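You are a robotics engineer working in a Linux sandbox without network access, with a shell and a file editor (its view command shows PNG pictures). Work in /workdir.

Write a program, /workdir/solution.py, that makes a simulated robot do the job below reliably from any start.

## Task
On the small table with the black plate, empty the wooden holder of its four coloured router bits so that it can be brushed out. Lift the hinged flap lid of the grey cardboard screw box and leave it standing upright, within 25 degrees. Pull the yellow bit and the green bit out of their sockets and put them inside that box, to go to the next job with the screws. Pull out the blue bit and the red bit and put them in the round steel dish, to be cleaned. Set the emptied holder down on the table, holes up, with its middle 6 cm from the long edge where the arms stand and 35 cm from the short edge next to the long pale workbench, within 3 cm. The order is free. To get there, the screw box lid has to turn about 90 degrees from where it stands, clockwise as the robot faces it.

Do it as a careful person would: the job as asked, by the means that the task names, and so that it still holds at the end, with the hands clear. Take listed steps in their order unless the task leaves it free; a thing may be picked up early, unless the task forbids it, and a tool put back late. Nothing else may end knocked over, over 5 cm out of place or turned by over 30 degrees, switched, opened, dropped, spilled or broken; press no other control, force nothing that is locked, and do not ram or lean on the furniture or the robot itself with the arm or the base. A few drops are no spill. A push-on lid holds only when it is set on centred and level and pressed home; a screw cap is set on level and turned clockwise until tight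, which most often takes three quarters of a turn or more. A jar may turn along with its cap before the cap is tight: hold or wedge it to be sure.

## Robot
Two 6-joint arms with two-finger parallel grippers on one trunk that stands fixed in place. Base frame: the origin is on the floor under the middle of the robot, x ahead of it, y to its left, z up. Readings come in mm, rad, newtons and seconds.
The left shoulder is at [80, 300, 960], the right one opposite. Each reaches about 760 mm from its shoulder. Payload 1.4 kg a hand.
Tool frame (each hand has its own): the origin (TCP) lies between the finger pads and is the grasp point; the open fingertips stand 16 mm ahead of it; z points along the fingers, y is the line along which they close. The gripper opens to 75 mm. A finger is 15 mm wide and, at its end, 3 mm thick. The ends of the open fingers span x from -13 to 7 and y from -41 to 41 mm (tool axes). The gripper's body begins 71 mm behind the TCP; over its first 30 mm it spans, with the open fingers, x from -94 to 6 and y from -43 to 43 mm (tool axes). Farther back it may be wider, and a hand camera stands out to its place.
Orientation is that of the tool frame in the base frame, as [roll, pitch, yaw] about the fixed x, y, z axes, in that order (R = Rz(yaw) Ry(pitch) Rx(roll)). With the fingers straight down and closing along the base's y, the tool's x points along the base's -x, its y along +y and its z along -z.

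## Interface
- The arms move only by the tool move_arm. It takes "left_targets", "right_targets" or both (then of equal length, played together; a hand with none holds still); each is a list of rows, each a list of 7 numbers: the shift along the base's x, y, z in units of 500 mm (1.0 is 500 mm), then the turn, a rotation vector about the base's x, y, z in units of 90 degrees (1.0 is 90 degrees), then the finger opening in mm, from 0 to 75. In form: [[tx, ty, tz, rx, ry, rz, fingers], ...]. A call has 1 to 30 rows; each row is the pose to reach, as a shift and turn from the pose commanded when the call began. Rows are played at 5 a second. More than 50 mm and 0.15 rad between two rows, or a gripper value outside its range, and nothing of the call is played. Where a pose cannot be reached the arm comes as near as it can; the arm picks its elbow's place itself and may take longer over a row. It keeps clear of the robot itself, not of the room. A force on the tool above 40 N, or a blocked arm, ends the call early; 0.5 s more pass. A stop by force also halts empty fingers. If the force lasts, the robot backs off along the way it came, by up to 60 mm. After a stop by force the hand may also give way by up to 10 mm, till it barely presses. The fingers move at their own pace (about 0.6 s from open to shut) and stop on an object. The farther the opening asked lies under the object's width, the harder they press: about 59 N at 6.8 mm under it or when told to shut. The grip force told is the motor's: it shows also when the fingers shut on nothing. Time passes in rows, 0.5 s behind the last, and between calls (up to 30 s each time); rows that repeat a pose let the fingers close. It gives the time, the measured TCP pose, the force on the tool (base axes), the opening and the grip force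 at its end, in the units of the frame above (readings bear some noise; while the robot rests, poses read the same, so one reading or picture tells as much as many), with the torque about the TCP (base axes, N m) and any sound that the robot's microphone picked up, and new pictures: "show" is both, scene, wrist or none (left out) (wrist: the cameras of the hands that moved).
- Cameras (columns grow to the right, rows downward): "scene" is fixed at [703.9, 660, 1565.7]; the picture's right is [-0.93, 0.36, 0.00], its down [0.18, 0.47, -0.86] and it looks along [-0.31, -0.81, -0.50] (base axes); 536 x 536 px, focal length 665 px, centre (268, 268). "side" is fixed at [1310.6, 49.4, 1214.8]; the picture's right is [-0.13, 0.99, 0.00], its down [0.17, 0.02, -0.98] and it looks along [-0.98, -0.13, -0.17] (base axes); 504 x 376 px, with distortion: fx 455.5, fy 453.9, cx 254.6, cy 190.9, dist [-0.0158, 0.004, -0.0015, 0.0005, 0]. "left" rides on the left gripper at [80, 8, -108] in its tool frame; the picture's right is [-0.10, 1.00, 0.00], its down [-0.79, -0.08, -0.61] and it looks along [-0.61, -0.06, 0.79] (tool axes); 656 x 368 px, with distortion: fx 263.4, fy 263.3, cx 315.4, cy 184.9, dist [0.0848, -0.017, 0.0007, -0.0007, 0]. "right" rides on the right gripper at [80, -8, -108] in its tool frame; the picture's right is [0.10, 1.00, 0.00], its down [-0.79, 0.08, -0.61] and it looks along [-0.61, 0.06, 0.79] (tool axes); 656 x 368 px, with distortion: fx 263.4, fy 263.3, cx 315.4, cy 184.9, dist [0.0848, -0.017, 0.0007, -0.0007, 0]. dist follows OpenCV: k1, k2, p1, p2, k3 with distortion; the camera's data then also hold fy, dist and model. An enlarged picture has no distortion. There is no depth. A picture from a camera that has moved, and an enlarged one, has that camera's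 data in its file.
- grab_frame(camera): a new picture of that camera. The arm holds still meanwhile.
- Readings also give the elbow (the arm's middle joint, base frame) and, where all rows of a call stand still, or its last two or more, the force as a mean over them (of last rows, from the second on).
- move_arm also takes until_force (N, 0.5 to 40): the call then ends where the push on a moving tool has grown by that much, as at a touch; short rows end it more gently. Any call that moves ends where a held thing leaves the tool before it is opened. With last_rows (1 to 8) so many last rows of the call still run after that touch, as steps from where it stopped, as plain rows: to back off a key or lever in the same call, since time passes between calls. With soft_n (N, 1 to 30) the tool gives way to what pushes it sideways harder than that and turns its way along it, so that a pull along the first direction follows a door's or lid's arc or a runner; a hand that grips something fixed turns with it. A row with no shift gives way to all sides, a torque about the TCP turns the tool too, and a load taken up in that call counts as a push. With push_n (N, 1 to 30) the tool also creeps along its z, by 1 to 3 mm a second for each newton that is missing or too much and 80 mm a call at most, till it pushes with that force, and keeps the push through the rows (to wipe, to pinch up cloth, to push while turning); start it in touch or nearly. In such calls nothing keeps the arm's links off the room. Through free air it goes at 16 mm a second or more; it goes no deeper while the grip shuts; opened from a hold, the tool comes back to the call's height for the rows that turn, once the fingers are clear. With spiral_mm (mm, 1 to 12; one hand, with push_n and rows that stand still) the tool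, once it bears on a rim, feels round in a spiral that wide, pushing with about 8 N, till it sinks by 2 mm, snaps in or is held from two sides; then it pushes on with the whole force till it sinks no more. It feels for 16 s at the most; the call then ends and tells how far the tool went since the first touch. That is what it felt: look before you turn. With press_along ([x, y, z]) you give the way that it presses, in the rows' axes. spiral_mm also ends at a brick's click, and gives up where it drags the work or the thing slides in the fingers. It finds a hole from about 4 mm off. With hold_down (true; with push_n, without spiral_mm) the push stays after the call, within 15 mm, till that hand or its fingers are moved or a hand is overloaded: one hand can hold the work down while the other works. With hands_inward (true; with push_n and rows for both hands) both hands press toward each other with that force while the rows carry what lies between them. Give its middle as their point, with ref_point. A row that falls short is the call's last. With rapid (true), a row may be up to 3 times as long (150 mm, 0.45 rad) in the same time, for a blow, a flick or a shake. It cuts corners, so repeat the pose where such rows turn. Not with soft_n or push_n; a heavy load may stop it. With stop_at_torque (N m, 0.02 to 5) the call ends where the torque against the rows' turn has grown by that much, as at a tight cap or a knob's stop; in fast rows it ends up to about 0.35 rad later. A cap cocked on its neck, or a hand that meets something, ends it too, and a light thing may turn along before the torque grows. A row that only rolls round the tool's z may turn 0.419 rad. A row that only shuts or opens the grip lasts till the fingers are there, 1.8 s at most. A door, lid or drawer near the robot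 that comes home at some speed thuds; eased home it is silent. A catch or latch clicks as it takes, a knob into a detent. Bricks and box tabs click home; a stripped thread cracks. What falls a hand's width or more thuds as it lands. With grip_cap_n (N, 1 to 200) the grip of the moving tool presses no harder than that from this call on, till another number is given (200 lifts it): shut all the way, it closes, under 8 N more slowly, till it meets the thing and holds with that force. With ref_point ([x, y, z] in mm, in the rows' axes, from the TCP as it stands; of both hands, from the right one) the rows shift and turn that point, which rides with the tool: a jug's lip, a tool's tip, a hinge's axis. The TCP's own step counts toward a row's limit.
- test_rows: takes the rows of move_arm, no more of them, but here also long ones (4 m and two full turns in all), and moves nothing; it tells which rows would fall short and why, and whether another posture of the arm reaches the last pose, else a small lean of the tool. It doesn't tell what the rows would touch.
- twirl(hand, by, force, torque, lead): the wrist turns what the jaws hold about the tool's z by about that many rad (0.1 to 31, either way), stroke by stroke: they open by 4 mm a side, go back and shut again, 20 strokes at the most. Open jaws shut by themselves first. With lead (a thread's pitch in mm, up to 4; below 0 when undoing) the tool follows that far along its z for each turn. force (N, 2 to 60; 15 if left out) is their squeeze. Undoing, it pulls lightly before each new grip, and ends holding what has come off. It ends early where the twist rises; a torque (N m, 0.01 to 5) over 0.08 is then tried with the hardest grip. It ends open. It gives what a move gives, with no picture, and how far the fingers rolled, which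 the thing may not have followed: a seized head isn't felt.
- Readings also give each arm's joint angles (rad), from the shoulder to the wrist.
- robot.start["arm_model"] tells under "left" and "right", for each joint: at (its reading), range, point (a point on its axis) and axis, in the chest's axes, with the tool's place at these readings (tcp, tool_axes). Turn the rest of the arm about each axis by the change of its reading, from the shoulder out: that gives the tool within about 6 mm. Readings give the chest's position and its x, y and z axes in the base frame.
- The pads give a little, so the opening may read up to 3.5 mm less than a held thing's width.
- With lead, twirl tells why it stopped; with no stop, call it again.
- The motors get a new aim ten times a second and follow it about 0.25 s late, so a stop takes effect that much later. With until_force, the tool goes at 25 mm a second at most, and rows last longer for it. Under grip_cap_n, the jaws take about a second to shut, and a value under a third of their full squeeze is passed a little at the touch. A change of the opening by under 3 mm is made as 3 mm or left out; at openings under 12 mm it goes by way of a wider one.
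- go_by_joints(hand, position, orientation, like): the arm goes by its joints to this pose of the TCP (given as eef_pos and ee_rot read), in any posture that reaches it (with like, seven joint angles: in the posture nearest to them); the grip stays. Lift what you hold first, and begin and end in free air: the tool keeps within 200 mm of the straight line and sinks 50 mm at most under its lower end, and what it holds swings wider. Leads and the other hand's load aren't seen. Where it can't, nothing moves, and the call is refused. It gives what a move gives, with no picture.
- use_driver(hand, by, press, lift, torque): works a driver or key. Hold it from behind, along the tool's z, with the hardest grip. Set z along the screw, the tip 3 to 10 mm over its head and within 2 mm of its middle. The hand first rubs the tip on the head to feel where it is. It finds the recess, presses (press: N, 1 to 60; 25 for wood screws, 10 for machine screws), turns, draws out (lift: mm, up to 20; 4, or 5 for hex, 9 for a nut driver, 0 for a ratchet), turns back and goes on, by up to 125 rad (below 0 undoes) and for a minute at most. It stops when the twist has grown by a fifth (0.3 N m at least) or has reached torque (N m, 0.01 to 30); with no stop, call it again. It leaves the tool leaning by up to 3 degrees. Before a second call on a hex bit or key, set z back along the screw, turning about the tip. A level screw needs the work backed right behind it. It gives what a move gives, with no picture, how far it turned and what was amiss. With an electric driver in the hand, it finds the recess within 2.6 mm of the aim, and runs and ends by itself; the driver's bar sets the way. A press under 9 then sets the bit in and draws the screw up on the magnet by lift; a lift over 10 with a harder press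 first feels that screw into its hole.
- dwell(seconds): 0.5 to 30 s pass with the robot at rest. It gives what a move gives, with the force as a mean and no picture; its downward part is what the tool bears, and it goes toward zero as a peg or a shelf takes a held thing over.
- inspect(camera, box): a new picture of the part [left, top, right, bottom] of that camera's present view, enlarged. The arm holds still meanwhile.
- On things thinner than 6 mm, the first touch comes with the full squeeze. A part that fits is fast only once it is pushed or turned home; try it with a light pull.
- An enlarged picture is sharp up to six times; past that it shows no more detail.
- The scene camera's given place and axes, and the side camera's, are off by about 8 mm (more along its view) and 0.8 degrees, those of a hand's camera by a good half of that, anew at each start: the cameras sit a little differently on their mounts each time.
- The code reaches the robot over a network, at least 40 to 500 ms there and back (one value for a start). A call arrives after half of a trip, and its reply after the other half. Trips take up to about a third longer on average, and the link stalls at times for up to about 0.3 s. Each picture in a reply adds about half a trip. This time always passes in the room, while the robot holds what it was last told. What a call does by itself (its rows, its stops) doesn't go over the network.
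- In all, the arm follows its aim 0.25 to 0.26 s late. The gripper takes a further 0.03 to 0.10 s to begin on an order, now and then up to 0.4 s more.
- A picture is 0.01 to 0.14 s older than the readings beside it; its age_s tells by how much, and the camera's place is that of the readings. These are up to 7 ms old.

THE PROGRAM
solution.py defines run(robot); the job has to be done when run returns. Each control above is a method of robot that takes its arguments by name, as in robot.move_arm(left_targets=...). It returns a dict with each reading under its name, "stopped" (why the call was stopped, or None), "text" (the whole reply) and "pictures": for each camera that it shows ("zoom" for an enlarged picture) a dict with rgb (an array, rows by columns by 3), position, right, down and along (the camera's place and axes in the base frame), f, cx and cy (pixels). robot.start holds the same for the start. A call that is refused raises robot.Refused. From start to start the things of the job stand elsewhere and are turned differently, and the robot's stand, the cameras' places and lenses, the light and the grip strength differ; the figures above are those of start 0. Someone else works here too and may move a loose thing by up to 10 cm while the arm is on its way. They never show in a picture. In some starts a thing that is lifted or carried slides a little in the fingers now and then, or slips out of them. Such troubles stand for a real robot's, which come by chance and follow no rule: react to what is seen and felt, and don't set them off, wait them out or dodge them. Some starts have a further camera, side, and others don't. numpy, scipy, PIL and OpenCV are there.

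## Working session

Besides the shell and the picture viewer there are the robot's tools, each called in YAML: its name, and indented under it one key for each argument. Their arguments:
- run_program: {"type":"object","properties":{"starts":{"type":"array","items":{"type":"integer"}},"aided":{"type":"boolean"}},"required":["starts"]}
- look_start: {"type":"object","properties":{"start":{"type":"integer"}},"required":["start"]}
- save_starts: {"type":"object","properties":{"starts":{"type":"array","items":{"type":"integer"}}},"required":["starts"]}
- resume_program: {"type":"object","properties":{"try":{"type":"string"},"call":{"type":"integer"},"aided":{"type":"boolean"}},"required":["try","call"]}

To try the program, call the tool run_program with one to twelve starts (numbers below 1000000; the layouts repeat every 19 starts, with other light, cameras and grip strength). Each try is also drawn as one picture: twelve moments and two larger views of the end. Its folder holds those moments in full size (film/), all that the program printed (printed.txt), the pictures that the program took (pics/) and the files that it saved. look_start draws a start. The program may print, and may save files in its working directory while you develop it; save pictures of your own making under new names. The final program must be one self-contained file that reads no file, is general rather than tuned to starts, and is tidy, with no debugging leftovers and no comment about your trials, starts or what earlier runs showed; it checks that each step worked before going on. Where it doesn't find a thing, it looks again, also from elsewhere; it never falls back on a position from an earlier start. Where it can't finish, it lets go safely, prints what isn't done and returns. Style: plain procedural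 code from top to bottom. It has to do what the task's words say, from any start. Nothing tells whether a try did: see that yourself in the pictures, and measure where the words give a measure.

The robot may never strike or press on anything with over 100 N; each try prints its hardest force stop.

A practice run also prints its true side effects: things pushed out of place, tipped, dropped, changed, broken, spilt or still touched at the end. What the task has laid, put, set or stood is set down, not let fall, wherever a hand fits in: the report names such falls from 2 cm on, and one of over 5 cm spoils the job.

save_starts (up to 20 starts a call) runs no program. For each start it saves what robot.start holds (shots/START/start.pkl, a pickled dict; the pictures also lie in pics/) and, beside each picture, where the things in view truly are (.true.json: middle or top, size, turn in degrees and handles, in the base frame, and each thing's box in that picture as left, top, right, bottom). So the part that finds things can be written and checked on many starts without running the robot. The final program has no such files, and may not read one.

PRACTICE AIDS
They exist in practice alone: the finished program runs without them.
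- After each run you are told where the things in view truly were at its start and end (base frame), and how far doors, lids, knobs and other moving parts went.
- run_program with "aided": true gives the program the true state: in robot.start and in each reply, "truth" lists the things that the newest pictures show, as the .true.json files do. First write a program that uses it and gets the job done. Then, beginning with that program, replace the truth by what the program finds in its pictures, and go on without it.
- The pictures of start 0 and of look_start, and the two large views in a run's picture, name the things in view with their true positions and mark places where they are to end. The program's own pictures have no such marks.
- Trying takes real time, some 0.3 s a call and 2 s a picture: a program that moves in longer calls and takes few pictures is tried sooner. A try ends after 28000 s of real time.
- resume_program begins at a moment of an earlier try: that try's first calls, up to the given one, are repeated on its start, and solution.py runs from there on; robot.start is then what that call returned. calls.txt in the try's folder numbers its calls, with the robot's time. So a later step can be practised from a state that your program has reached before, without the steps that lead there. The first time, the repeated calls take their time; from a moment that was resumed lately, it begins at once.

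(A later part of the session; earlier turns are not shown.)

resume_program:
  try: "009_start14"
  call: 91
  aided: true

```text
start 14: the program ran to its end; ended at 168 s after 13 calls; force stops 1, the hardest at 40 N; side effects: cove bit is still touched; picture: runs/010_start14/film.png
truly, at the start (base frame, mm): screw box lid middle [653.0, -146.0, 945.0], turned to -0.0 degrees (shut 0.0, open 150.0); cove router bit middle [489.0, -121.0, 914.0], turned -50.0 degrees; screw box middle [653.0, -137.0, 912.0], turned 179.0 degrees; flush trim router bit middle [489.0, -153.0, 922.0], turned -30.0 degrees; dovetail router bit middle [489.0, -89.0, 915.0], turned -70.0 degrees; steel parts dish middle [560.0, 135.0, 901.0], turned 41.0 degrees; straight router bit middle [489.0, -57.0, 918.0], turned -90.0 degrees; router bit holder middle [489.0, -105.0, 895.0], turned -90.0 degrees; router table front edge top [400.0, 100.0, 880.0], turned -90.0 degrees; thick pine board middle [540.0, -560.0, 897.0], turned -87.0 degrees; front right middle plate screw middle [487.0, 53.0, 873.0], slid to -0.0 (shut 0.0, open 8.0); pencil middle [635.0, -600.0, 884.0], turned -86.0 degrees; cream driver bit middle [707.0, 233.0, 909.0], turned to -0.0 degrees (shut 0.0, open 360.0); grey rag middle [767.0, -517.0, 908.0], its own corners [[732.0, -454.0, 885.0], [831.0, -526.0, 887.0], [672.0, -630.0, 915.0], [804.0, -493.0, 944.0]], 20% lying open
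truly, at the end (base frame, mm): screw box lid middle [706.0, -195.0, 993.0], turned to 89.1 degrees (shut 0.0, open 150.0); cove router bit middle [691.0, -119.0, 920.0], turned -38.0 degrees; screw box middle [700.0, -138.0, 912.0], turned -174.0 degrees; flush trim router bit middle [696.0, -135.0, 900.0], turned -116.0 degrees; dovetail router bit middle [570.0, 168.0, 892.0], turned 63.0 degrees; steel parts dish middle [560.0, 135.0, 901.0], turned 41.0 degrees; straight router bit middle [576.0, 143.0, 892.0], turned -114.0 degrees; router bit holder middle [488.0, -105.0, 895.0], turned -90.0 degrees; router table front edge top [400.0, 100.0, 880.0], turned -90.0 degrees; back right corner plate screw middle [712.0, -43.0, 873.0], slid to -0.0 (shut 0.0, open 8.0); back right middle plate screw middle [712.0, 54.0, 873.0], slid to -0.0 (shut 0.0, open 8.0); front right middle plate screw middle [487.0, 53.0, 873.0], slid to -0.0 (shut 0.0, open 8.0); cream driver bit middle [707.0, 233.0, 909.0], turned to -0.0 degrees (shut 0.0, open 360.0); back left corner plate screw middle [711.0, 244.0, 876.0], slid to 3.0 (shut 0.0, open 8.0); grey rag middle [767.0, -517.0, 908.0], its own corners [[732.0, -454.0, 885.0], [831.0, -526.0, 887.0], [672.0, -630.0, 915.0], [804.0, -493.0, 944.0]], 20% lying open; cream driver direction switch middle [781.0, 274.0, 907.0], slid to -4.0 (shut -4.0, open 4.0)
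truly, parts that move: screw box lid turns from 0 (shut) to 150 (open) degrees: -0 at the start, -0 to 89.1 on the way, 89.1 at the end; front right middle plate screw slides from 0 (shut) to 8 (open) mm: -0 at the start, -0 to -0 on the way, -0 at the end; cream driver bit turns from 0 (shut) to 360 (open) degrees: -0 at the start, -0 to -0 on the way, -0 at the end; back right middle plate screw slides from 0 (shut) to 8 (open) mm: -0 at the start, -0 to -0 on the way, -0 at the end; cream driver trigger slides from 0 (shut) to 8 (open) mm: -0 at the start, -0 to -0 on the way, -0 at the end; cream driver direction switch slides from -4 (shut) to 4 (open) mm: -4 at the start, -4 to -4 on the way, -4 at the end; back right corner plate screw slides from 0 (shut) to 8 (open) mm: -0 at the start, -0 to -0 on the way, -0 at the end; back left corner plate screw slides from 0 (shut) to 8 (open) mm: 3 at the start, 3 to 3 on the way, 3 at the end
start 153.0 [695.4, -118.4, 1034.7] [0.257, 0.93, 0.0, 0.59, 0.565, 1.525, 0.15] [-13.0, -3.9, -4.5] 22.9 [700.0, -118.0, 919.0]
dwell 154.1 [700.7, -116.8, 1056.9] [0.257, 0.911, 0.0, 0.586, 0.518, 1.525, 0.15] [-13.7, -3.3, -3.4] 23.2 [700.0, -118.0, 916.0]
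dwell 155.2 [691.9, -119.4, 1026.2] [0.257, 0.93, 0.0, 0.604, 0.581, 1.525, 0.15] [-15.3, -5.4, -4.1] 22.9 [696.0, -119.0, 929.0]
dwell 156.3 [692.1, -119.2, 1028.8] [0.257, 0.93, 0.0, 0.595, 0.585, 1.525, 0.15] [-14.0, -4.1, -3.6] 22.9 [703.0, -117.0, 961.0]
dwell 157.4 [692.2, -119.2, 1028.8] [0.257, 0.93, 0.0, 0.593, 0.585, 1.525, 0.15] [-14.0, -4.4, -4.6] 22.9 [703.0, -117.0, 961.0]
dwell 158.6 [692.2, -119.1, 1028.8] [0.257, 0.93, 0.0, 0.593, 0.585, 1.525, 0.15] [-12.8, -4.2, -4.6] 22.9 [703.0, -117.0, 961.0]
dwell 159.7 [692.2, -119.1, 1028.8] [0.257, 0.93, 0.0, 0.593, 0.585, 1.525, 0.15] [-13.0, -4.1, -4.7] 22.9 [703.0, -117.0, 961.0]
dwell 160.8 [692.2, -119.0, 1028.8] [0.257, 0.93, 0.0, 0.593, 0.585, 1.525, 0.15] [-13.5, -3.1, -4.1] 22.9 [703.0, -117.0, 961.0]
dwell 162.1 [692.3, -119.0, 1028.8] [0.257, 0.932, 0.0, 0.592, 0.585, 1.525, 0.15] [-13.6, -3.8, -4.5] 22.9 [703.0, -117.0, 961.0]
up 163.1 [689.6, -119.2, 999.6] [0.257, 0.962, 0.0, 0.611, 0.599, 1.52, 0.148] [-5.6, -1.2, -5.3] 23.2 [692.0, -119.0, 917.0]
dwell 164.2 [687.1, -119.9, 990.4] [0.257, 0.988, 0.0, 0.574, 0.642, 1.52, 0.148] [14.5, 4.3, 2.4] 22.9 [691.0, -119.0, 920.0]
dwell 165.3 [687.0, -119.9, 990.5] [0.257, 0.988, 0.0, 0.574, 0.642, 1.52, 0.148] [14.2, 3.4, 2.3] 22.9 [691.0, -119.0, 920.0]
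dwell 166.4 [687.0, -119.9, 990.6] [0.257, 0.988, 0.0, 0.574, 0.642, 1.52, 0.148] [14.2, 4.3, 2.4] 22.9 [691.0, -119.0, 920.0]
dwell 167.5 [687.0, -119.9, 990.6] [0.257, 0.986, 0.0, 0.576, 0.642, 1.52, 0.148] [14.6, 3.8, 2.6] 22.9 [691.0, -119.0, 920.0]
```

```bash
cd /workdir && ls && wc -l src/*.py dev.py && cat build.sh && cat src/a_geom.py src/b_shapes.py
```

```text
build.sh
dev.py
devlib.py
exp1.py
exp2.py
fing.py
kin.py
kin0.py
lg.sh
meas.py
meas2.py
meas3.py
mont.py
o1.txt
o2.txt
ov.py
pics
rect.py
reg.pkl
runs
shots
solution.py
src
src_v2
start0
summ.py
t1.py
t10.py
t11.py
t12.py
t13.py
t14.py
t15.py
t16.py
t17.py
t2.py
t3.py
t4.py
t5.py
t6.py
t7.py
t8.py
t9.py
t_kin.py
tv.py
  141 src/a_geom.py
  264 src/b_shapes.py
  320 src/c_vision.py
  156 src/d_motion.py
  217 src/e_plan.py
  243 src/f_look.py
  300 src/g_job.py
   68 dev.py
 1709 total
#!/bin/bash
cd /workdir
if [ "$1" = final ]; then cat src/*.py > solution.py; else cat src/*.py dev.py > solution.py; fi
python -m py_compile solution.py && rm -rf __pycache__
"""Empties the router bit holder into the screw box and the steel dish, then sets it aside.

Places are in mm in the table's frame: the origin is the corner of its top nearest to the arms
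and to the pale workbench, x points away from the arms, y to the left and z up. Every picture
is matched to the known shapes of the table and the things on it, which tells where they are
and where the camera, and with it the hand, truly is.
"""
import itertools

import cv2
import numpy as np
from scipy.optimize import least_squares
from scipy.spatial import ConvexHull
from scipy.spatial.transform import Rotation

RANDOM = np.random.default_rng(0)
UP = np.array([0.0, 0.0, 1.0])
SIDE = {"right": -1, "left": 1}
JOINT_LOW = np.array([-2.583, -1.536, 0.45, -1.536, 0.035, -2.059])
JOINT_HIGH = np.array([3.019, 2.059, 3.054, 1.536, 3.107, 2.059])

TABLE = np.array([450.0, 700.0])
HOLDER_GOAL = np.array([60.0, 350.0])
LID_LENGTH, BOX_HEIGHT, SCREW_LEVEL = 98.0, 64.0, 15.0
UPRIGHT = np.pi / 2
DISH_FLOOR, DISH_HEIGHT = 4.0, 41.0
SOCKET_FLOOR, HOLDER_HEIGHT = 6.0, 30.0
BIT_MIDDLE = np.array([0.0, 0.0, 35.0])
# A bit's head as (height over its foot, radius), the height to grip it at, its place along the
# holder and its goal.
BITS = {
    "red": {"head": [(40, 8), (65, 8)], "grip": 50, "socket": 48, "goal": "dish"},
    "blue": {"head": [(40, 6), (58, 10.5)], "grip": 54, "socket": 16, "goal": "dish"},
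    "green": {"head": [(40, 6.4), (72, 6.4)], "grip": 55, "socket": -48, "goal": "box"},
    "yellow": {"head": [(40, 13.7), (52, 11.5), (57, 5)], "grip": 44, "socket": -16, "goal": "box"},
}


class Trouble(Exception):
    """A step could not be done."""


# ---------------------------------------------------------------- frames and kinematics

def frame(place=(0, 0, 0), turn=(0, 0, 0)):
    """The 4 x 4 frames with these origins and rotation vectors."""
    place, turn = np.broadcast_arrays(np.asarray(place, float), np.asarray(turn, float))
    result = np.zeros(place.shape[:-1] + (4, 4))
    matrices = Rotation.from_rotvec(turn.reshape(-1, 3).copy()).as_matrix()
    result[..., :3, :3] = matrices.reshape(place.shape + (3,))
    result[..., :3, 3] = place
    result[..., 3, 3] = 1
    return result


def apply(pose, points):
    return np.asarray(points, float) @ np.swapaxes(pose[..., :3, :3], -1, -2) + (
        pose[..., None, :3, 3] if np.ndim(points) > 1 else pose[..., :3, 3])


def shifted(pose, shift):
    return frame(shift) @ pose


def placed(pose, point, target):
    """The pose, shifted so that its own point lies at the target."""
    return shifted(pose, target - apply(pose, point))


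def turn_between(start, end):
    change = end[..., :3, :3] @ np.swapaxes(start[..., :3, :3], -1, -2)
    return Rotation.from_matrix(change.reshape(-1, 3, 3)).as_rotvec().reshape(change.shape[:-1])


def blend(start, end, shares):
    """Poses on the straight way from start to end."""
    shares = np.asarray(shares, float)[:, None]
    poses = frame(turn=shares * turn_between(start, end)) @ start
    poses[:, :3, 3] = start[:3, 3] + shares * (end[:3, 3] - start[:3, 3])
    return poses


def unit(vectors):
    return vectors / np.maximum(np.linalg.norm(vectors, axis=-1, keepdims=True), 1e-9)


def level(angle):
    return np.stack([np.cos(angle), np.sin(angle), np.zeros_like(angle)], -1)


def grid(*axes):
    return np.array(list(itertools.product(*axes)), float)


def forward(hand, joints):
    """The tool's pose in the base frame, and points that stand for the wrist and the forearm."""
    side, joints = SIDE[hand], np.asarray(joints, float)
    out, across = level(-side * joints[..., 0]), level(np.pi / 2 - side * joints[..., 0])
    upper, fore, wrist = np.moveaxis(np.cumsum(joints[..., 1:4], -1), -1, 0)[..., None]

    def link(angle):
        return np.sin(angle) * out + np.cos(angle) * UP

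    elbow = np.array([60, 300 * side, 960]) + 20 * out + 264 * link(upper)
    knuckle = elbow + 245 * link(fore) + 60 * link(fore - np.pi / 2)
    swing, roll = side * (joints[..., 4:5] - np.pi / 2), -side * joints[..., 5:6]
    z = np.cos(swing) * link(wrist) + np.sin(swing) * across
    x = np.cos(roll) * link(wrist + np.pi / 2) + np.sin(roll) * np.cross(z, link(wrist + np.pi / 2))
    pose = frame(knuckle + 74 * link(wrist) + 44 * x + 166.3 * z)
    pose[..., :3, :3] = np.stack([x, np.cross(z, x), z], -1)
    limb = [74 * link(wrist) - length * link(wrist + np.pi / 2) for length in (55, 28, 0)]
    limb += [37 * link(wrist)] + [-length * link(fore) for length in range(0, 200, 35)]
    return pose, knuckle[..., None, :] + np.stack(limb, -2)


def inverse(hand, pose):
    """The joint angles for a pose in the base frame; out of reach, the elbow comes out straight."""
    side, x, z = SIDE[hand], pose[..., :3, 0], pose[..., :3, 2]
    wrist = pose[..., :3, 3] - 44 * x - 166.3 * z - np.array([60, 300 * side, 960])
    bearing = np.arctan2(wrist[..., 1], wrist[..., 0])
    out = level(bearing)
    pitch = np.arctan2((z * out).sum(-1), -z[..., 2])
    swing = np.arcsin(np.clip((z * level(bearing + np.pi / 2)).sum(-1), -1, 1))
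    unrolled = -np.cos(pitch)[..., None] * out - np.sin(pitch)[..., None] * UP
    roll = np.arctan2((x * np.cross(z, unrolled)).sum(-1), (x * unrolled).sum(-1))
    ahead = np.hypot(wrist[..., 0], wrist[..., 1]) - 74 * np.sin(pitch) - 20
    above = wrist[..., 2] + 74 * np.cos(pitch)
    span, upper, fore = np.hypot(ahead, above), 264, np.hypot(245, 60)
    bend = np.arccos(np.clip((span ** 2 - upper ** 2 - fore ** 2) / (2 * upper * fore), -1, 1))
    lift = np.arctan2(ahead, above) - np.arctan2(fore * np.sin(bend), upper + fore * np.cos(bend))
    elbow = bend + np.arctan2(60, 245)
    return np.stack([-side * bearing, lift, elbow, np.pi - pitch - lift - elbow,
                     np.pi / 2 + side * swing, -side * roll], -1)


def attitude(bearing, pitch, swing=0.0, roll=0.0):
    """The tool pointing down, pitched out towards a bearing, swung to the left and rolled."""
    axis = np.eye(3)
    turns = [np.multiply.outer(angle, axis[index]) for angle, index in
             ((bearing, 2), (np.pi - np.asarray(pitch), 1), (-np.asarray(swing), 0), (roll, 2))]
    return frame(turn=turns[0]) @ frame(turn=turns[1]) @ frame(turn=turns[2]) @ frame(turn=turns[3])


# ---------------------------------------------------------------- shapes

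def solid(corners):
    """A convex solid: its corners and the planes that bound it."""
    hull = ConvexHull(np.asarray(corners, float))
    return hull.points[hull.vertices], np.unique(hull.equations.round(4), axis=0)


def block(xs, ys, zs):
    return solid(grid(xs, ys, zs))


def moved(pose, solids):
    return [(apply(pose, corners), planes @ np.linalg.inv(pose)) for corners, planes in solids]


def ring(radius, height, middle=(0, 0), count=12):
    """The corners of a closed ring; the last is the first again."""
    return radius * level(np.linspace(0, 2 * np.pi, count + 1)) + np.array([*middle, height])


def lathe(profile):
    return solid(np.concatenate([ring(radius, height)[1:] for height, radius in profile]))


def rectangle(xs, ys, z):
    return [(xs[i], ys[j], z) for i, j in ((0, 0), (1, 0), (1, 1), (0, 1), (0, 0))]


def strokes(lines, spacing):
    """Points along polylines, each with the line's direction, as rows of six numbers."""
    rows = []
    for line in lines:
        line = np.asarray(line, float)
        for start, end in zip(line, line[1:]):
            count = max(1, round(np.linalg.norm(end - start) / spacing))
            points = start + (np.arange(count)[:, None] + 0.5) / count * (end - start)
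            rows.append(np.hstack([points, np.tile(unit(end - start), (count, 1))]))
    return np.concatenate(rows)


def circle(radius, height, middle=(0, 0), count=12):
    angles = np.linspace(0, 2 * np.pi, count, endpoint=False)
    return np.hstack([radius * level(angles) + [*middle, height], level(angles + np.pi / 2)])


def shape(edges, solids, patches, profiles=()):
    """What is known of a rigid part: edges, solids, coloured spots and turned profiles."""
    return {"edges": np.concatenate(edges), "solids": solids, "profiles": profiles,
            "patches": {colour: np.asarray(spots, float) for colour, spots in patches.items()}}


def table_shape():
    tracks = [[(450, y - 13.5, 0), (85, y - 13.5, 0), (85, y + 13.5, 0), (450, y + 13.5, 0)]
              for y in (129.6, 569)]
    edges = [strokes([rectangle((-3, TABLE[0]), (-2, TABLE[1] + 1), 0)], 14), strokes(tracks, 24),
             strokes([rectangle((112.6, 367.6), (190.3, 509), 0)], 8)]
    black = grid((140, 190, 290, 340), np.linspace(205, 495, 7), [0])
    pale = np.concatenate([grid((25, 95, 385, 425), np.linspace(170, 530, 6), [0]),
                           grid(np.linspace(40, 400, 6), (30, 172, 528, 670), [0])])
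    return shape(edges, [], {"black": black, "pale": pale})


def box_shape():
    """The box has its open front towards +x and its hinge along the top of its -x end."""
    flank = [(-57.5, 0), (57.5, 0), (57.5, 33), (41, BOX_HEIGHT), (-57.5, BOX_HEIGHT), (-57.5, 0)]
    lines = [[(x, y, z) for x, z in flank] for y in (-40.5, 40.5)]
    lines += [[(x, -40.5, z), (x, 40.5, z)] for x, z in flank[:3] + flank[4:5]]
    lines += [[(-56, y, z), (39, y, z)] for y in (-40.6, 40.6) for z in (13.3, 18)]
    solids = [solid([(x, y * side, z) for x, z in flank for y in (39, 40.5)]) for side in (-1, 1)]
    solids += [block((-57.5, -56), (-40, 40), (0, BOX_HEIGHT)), block((56, 57.5), (-40, 40), (0, 33)),
               block((-57, 57), (-40, 40), (0, SCREW_LEVEL))]
    grey = np.concatenate([grid((-45, -10, 25), (-40.7, 40.7), (7, 56)),
                           grid([-57.7], (-20, 20), (10, 54))])
    screws = grid((-35, -5, 20, 45), (-24, 0, 24), [SCREW_LEVEL + 1])
    return shape([strokes(lines, 6)], solids, {"grey": grey, "black": screws})


def lid_shape():
    """The lid runs from its hinge along +x, printed side up."""
    rim = [(0, -40), (94.5, -40), (98, -20), (98, -12), (93.5, -7), (92, 0), (93.5, 7), (98, 12),
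           (98, 40), (0, 40)]
    badge = [(3.5, -20), (9.5, -28), (21, -28), (27, -20), (21, -12.3), (9.5, -12.3), (3.5, -20)]
    lines = [[(x, y, 1) for x, y in rim], [(x, y, 1.3) for x, y in badge]]
    lines += [rectangle((42, 72), (-21, 21), z) for z in (-0.3, 1.3)]
    lines += [[(x, -10, 1.3), (x, 15, 1.3)] for x in (18, 21.5)]
    ink = [(7, -20, 1.3), (15, -26, 1.3), (15, -14, 1.3), (24, -20, 1.3), (20, -4, 1.3), (20, 8, 1.3)]
    grey = grid((34, 57, 86), (-31, 31), (-0.3, 1.3))
    return shape([strokes(lines, 5)], [block((0, LID_LENGTH), (-40, 40), (0, 1))],
                 {"ink": ink, "grey": grey})


def holder_shape():
    """The holder lies along its y."""
    lines = [rectangle((-22, 22), (-70, 70), z) for z in (0, HOLDER_HEIGHT)]
    lines += [[(x, y, 0), (x, y, HOLDER_HEIGHT)] for x in (-22, 22) for y in (-70, 70)]
    holes = [circle(7.5, HOLDER_HEIGHT + 0.2, (0, bit["socket"]), 8) for bit in BITS.values()]
    along = np.linspace(-64, 64, 5)
    wood = np.concatenate([grid((-15, 15), along, [HOLDER_HEIGHT + 0.3]),
                           grid((-22.3, 22.3), along, [15]), grid((-11, 11), (-70.3, 70.3), [15])])
    return shape([strokes(lines, 6)] + holes, [block((-22, 22), (-70, 70), (0, HOLDER_HEIGHT))],
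                 {"wood": wood})


def dish_shape():
    foot, brim = ring(51, 0), ring(73.5, 40.5)
    walls = [solid([corner * scale for corner in (foot[i], foot[i + 1], brim[i], brim[i + 1])
                    for scale in (np.ones(3), np.array([0.98, 0.98, 1]))]) for i in range(12)]
    edges = [circle(71.7, DISH_HEIGHT, count=72), circle(50, DISH_FLOOR, count=18)]
    return shape(edges, walls, {}, [[(10, 57.5), (38, 71.3)]])


def bit_shape(colour):
    """A bit stands along its z."""
    head = BITS[colour]["head"]
    shank = [(0, 6), (head[0][0], 6)]
    heights = np.linspace(head[0][0] + 4, head[-1][0] - 4, 3)
    spots = np.concatenate([ring(np.interp(z, *zip(*head)) + 0.3, z, count=6)[1:] for z in heights])
    edges = [circle(radius + 0.2, height) for height, radius in (head[0], head[-1])]
    return shape(edges, [lathe(shank), lathe(head)], {colour: spots}, [shank, head])


SHAPES = {"table": table_shape(), "box": box_shape(), "lid": lid_shape(), "holder": holder_shape(),
          "dish": dish_shape(), **{colour: bit_shape(colour) for colour in BITS}}
# The drill on the table's far corner, and what lies on the pale workbench.
CLUTTER = [block((310, 480), (450, 730), (0, 95)), block((-50, 700), (-600, -230), (0, 90))]
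# A finger's plate as (z, x of its slanting edge, thickness) in the tool's frame.
FINGER = np.array([(16, -4.5, 2), (-13, -29.5, 7), (-27, -45, 13), (-42, -65, 20), (-54, -94, 25.5),
                   (-70, -94, 25.5)])


def finger_edges(gap):
    """The outlines that the hand's camera sees of the fingers."""
    outer = [(6.5, 1.8, 15.3), (6.5, 3.5, 8), (6.5, 7.2, -13), (6.5, 11.1, -22), (6.5, 18.5, -40)]
    inner = [(6.5, 0, 15.3), (-5, 0, 15.3), (-14, 0, 6), (-26.9, 0, -13), (-35.9, 0, -27)]
    return strokes([[(x, side * (gap / 2 + y), z) for x, y, z in line]
                    for line in (outer, inner) for side in (-1, 1)], 2)


def hand_solids(gap):
    solids = [block((-94, 8), (-46, 46), (-92, -61))]
    for side, (near, far) in itertools.product((-1, 1), zip(FINGER, FINGER[1:])):
        solids.append(solid([(x, side * (gap / 2 + y), z) for z, slant, thick in (near, far)
                             for x in (slant, 6.5) for y in (0, thick)]))
    return solids


def hand_balls(gap):
    """Balls (x, y, z, radius) that fill the hand and its camera, too close for a wall to pass."""
    balls, z = [], 15.0
    while z > -70:
        slant, thick = (np.interp(-z, -FINGER[:, 0], FINGER[:, column]) for column in (1, 2))
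        radius = min(thick / 2, 4.5)
        xs = np.linspace(slant + radius, 6.5 - radius, int((6.5 - slant) / (8 + radius)) + 2)
        balls += [(x, side * (gap / 2 + y), z, radius)
                  for x in xs for y in {radius, thick - radius} for side in (-1, 1)]
        z -= 1.5 * radius + 1
    balls += [(x, y, -78, 13) for x in np.linspace(-83, -5, 6) for y in np.linspace(-32, 32, 5)]
    balls += [(-44, 0, -110, 34), (-44, 0, -140, 34), (-84, 0, -100, 20), (86, 0, -120, 24)]
    balls += [(x, 0, -123, 14) for x in range(-5, 75, 13)]
    return np.array(balls, float)


def load_balls(name, grip):
    """Balls that fill a bit or the holder, which has this pose in the tool's frame."""
    if name == "holder":
        balls = grid((-17, -6, 6, 17), np.linspace(-65, 65, 14), (5, HOLDER_HEIGHT - 5), [5])
    else:
        heights, radii = np.array(BITS[name]["head"]).T
        rims = [(z, 6) for z in range(3, 40, 6)]
        rims += [(z, np.interp(z, heights, radii)) for z in np.linspace(heights[0] + 2, heights[-1] - 3, 6)]
        points = np.concatenate([ring(radius - 3, z, count=6)[1:] for z, radius in rims])
        balls = np.pad(points, [(0, 0), (0, 1)], constant_values=3)
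    return np.hstack([apply(grip, balls[:, :3]), balls[:, 3:]])


def parts(world, name, place=None):
    """The rigid parts of a thing as (shape's name, pose); a place is x, y, heading and more."""
    if name == "table":
        return [("table", np.eye(4))]
    place = world["places"][name] if place is None else place
    pose = frame([place[0], place[1], 0], place[2] * UP)
    if name == "box":
        return [("box", pose), ("lid", pose @ frame([-57.5, 0, BOX_HEIGHT], [0, -place[3], 0]))]
    if name == "holder":
        return [("holder", pose)] + [(colour, pose @ frame([0, BITS[colour]["socket"], SOCKET_FLOOR]))
                                     for colour in world["socketed"]]
    if name in BITS:
        return [(name, pose @ frame(place[3] * UP, [0, place[4], 0]) @ frame(-BIT_MIDDLE))]
    return [(name, pose)]


def obstacles(world, without=()):
    """The solids of all things whose places are known, but for the parts named."""
    return [body for name in world["places"] for part, pose in parts(world, name)
            if part not in without for body in moved(pose, SHAPES[part]["solids"])]


def pose_of(world, name):
    """The pose of a thing or of a part of one."""
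    return dict(piece for thing in ["table", *world["places"]] for piece in parts(world, thing))[name]


def without(world, names):
    return {**world, "places": {name: place for name, place in world["places"].items() if name not in names}}


def over(world, name, points):
    """Which points lie over the dish's floor, the box's floor or the holder."""
    x, y, _ = np.abs(apply(np.linalg.inv(pose_of(world, name)), points)).T
    if name == "dish":
        return np.hypot(x, y) < 64
    return (x < 56) & (y < 39) if name == "box" else (x < 22) & (y < 70)


def ground(world, points):
    """The height at which something would lie at these points."""
    heights = np.zeros(len(points))
    for name, place in world["places"].items():
        if name == "box":
            heights[over(world, name, points)] = SCREW_LEVEL if place[3] > 0.6 else BOX_HEIGHT + 1
        elif name not in BITS:
            heights[over(world, name, points)] = DISH_FLOOR if name == "dish" else HOLDER_HEIGHT
    return heights


def lowest(poses, balls):
    """For each pose, how far over the table the balls stay."""
    return (poses[..., 2, :3] @ balls[:, :3].T + poses[..., 2, 3:] - balls[:, 3]).min(-1)


def distances(points, radii, solids, enough):
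    """The distance from each ball to the nearest solid, up to what is enough."""
    axes = np.moveaxis(points, -1, 0).astype(np.float32, order="C")
    radii = np.broadcast_to(radii.astype(np.float32), axes.shape[1:])
    gaps, reaches = np.full(radii.shape, enough, np.float32), radii + np.float32(enough)
    for corners, planes in solids:
        low, high = np.float32([corners.min(0), corners.max(0)])
        near = axes[2] - reaches < high[2]
        for axis in (0, 1):
            near &= (axes[axis] + reaches > low[axis]) & (axes[axis] - reaches < high[axis])
        if near.any():
            close = points[near]
            beyond = (planes[:, :3] @ close.T + planes[:, 3:]).max(0)
            outside = np.linalg.norm(close - close.clip(low, high), axis=1)
            beyond = np.where(beyond > 0, np.maximum(beyond, outside), beyond)
            gaps[near] = np.minimum(gaps[near], beyond - radii[near])
    return gaps


def hidden(points, eye, solids):
    """Which points a solid hides from the eye."""
    rays = unit(eye - points)
    starts, lengths = points + rays, np.linalg.norm(eye - points, axis=1)
    result = np.zeros(len(points), bool)
    for _, planes in solids:
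        height, slope = planes[:, :3] @ starts.T + planes[:, 3:], planes[:, :3] @ rays.T
        crossing = -height / np.where(np.abs(slope) < 1e-9, 1e-9, slope)
        enter = np.where(slope < 0, crossing, 0).max(0).clip(0)
        leave = np.minimum(np.where(slope < 0, np.inf, crossing).min(0), lengths - 25)
        result |= leave > enter + 0.3
    return result
```

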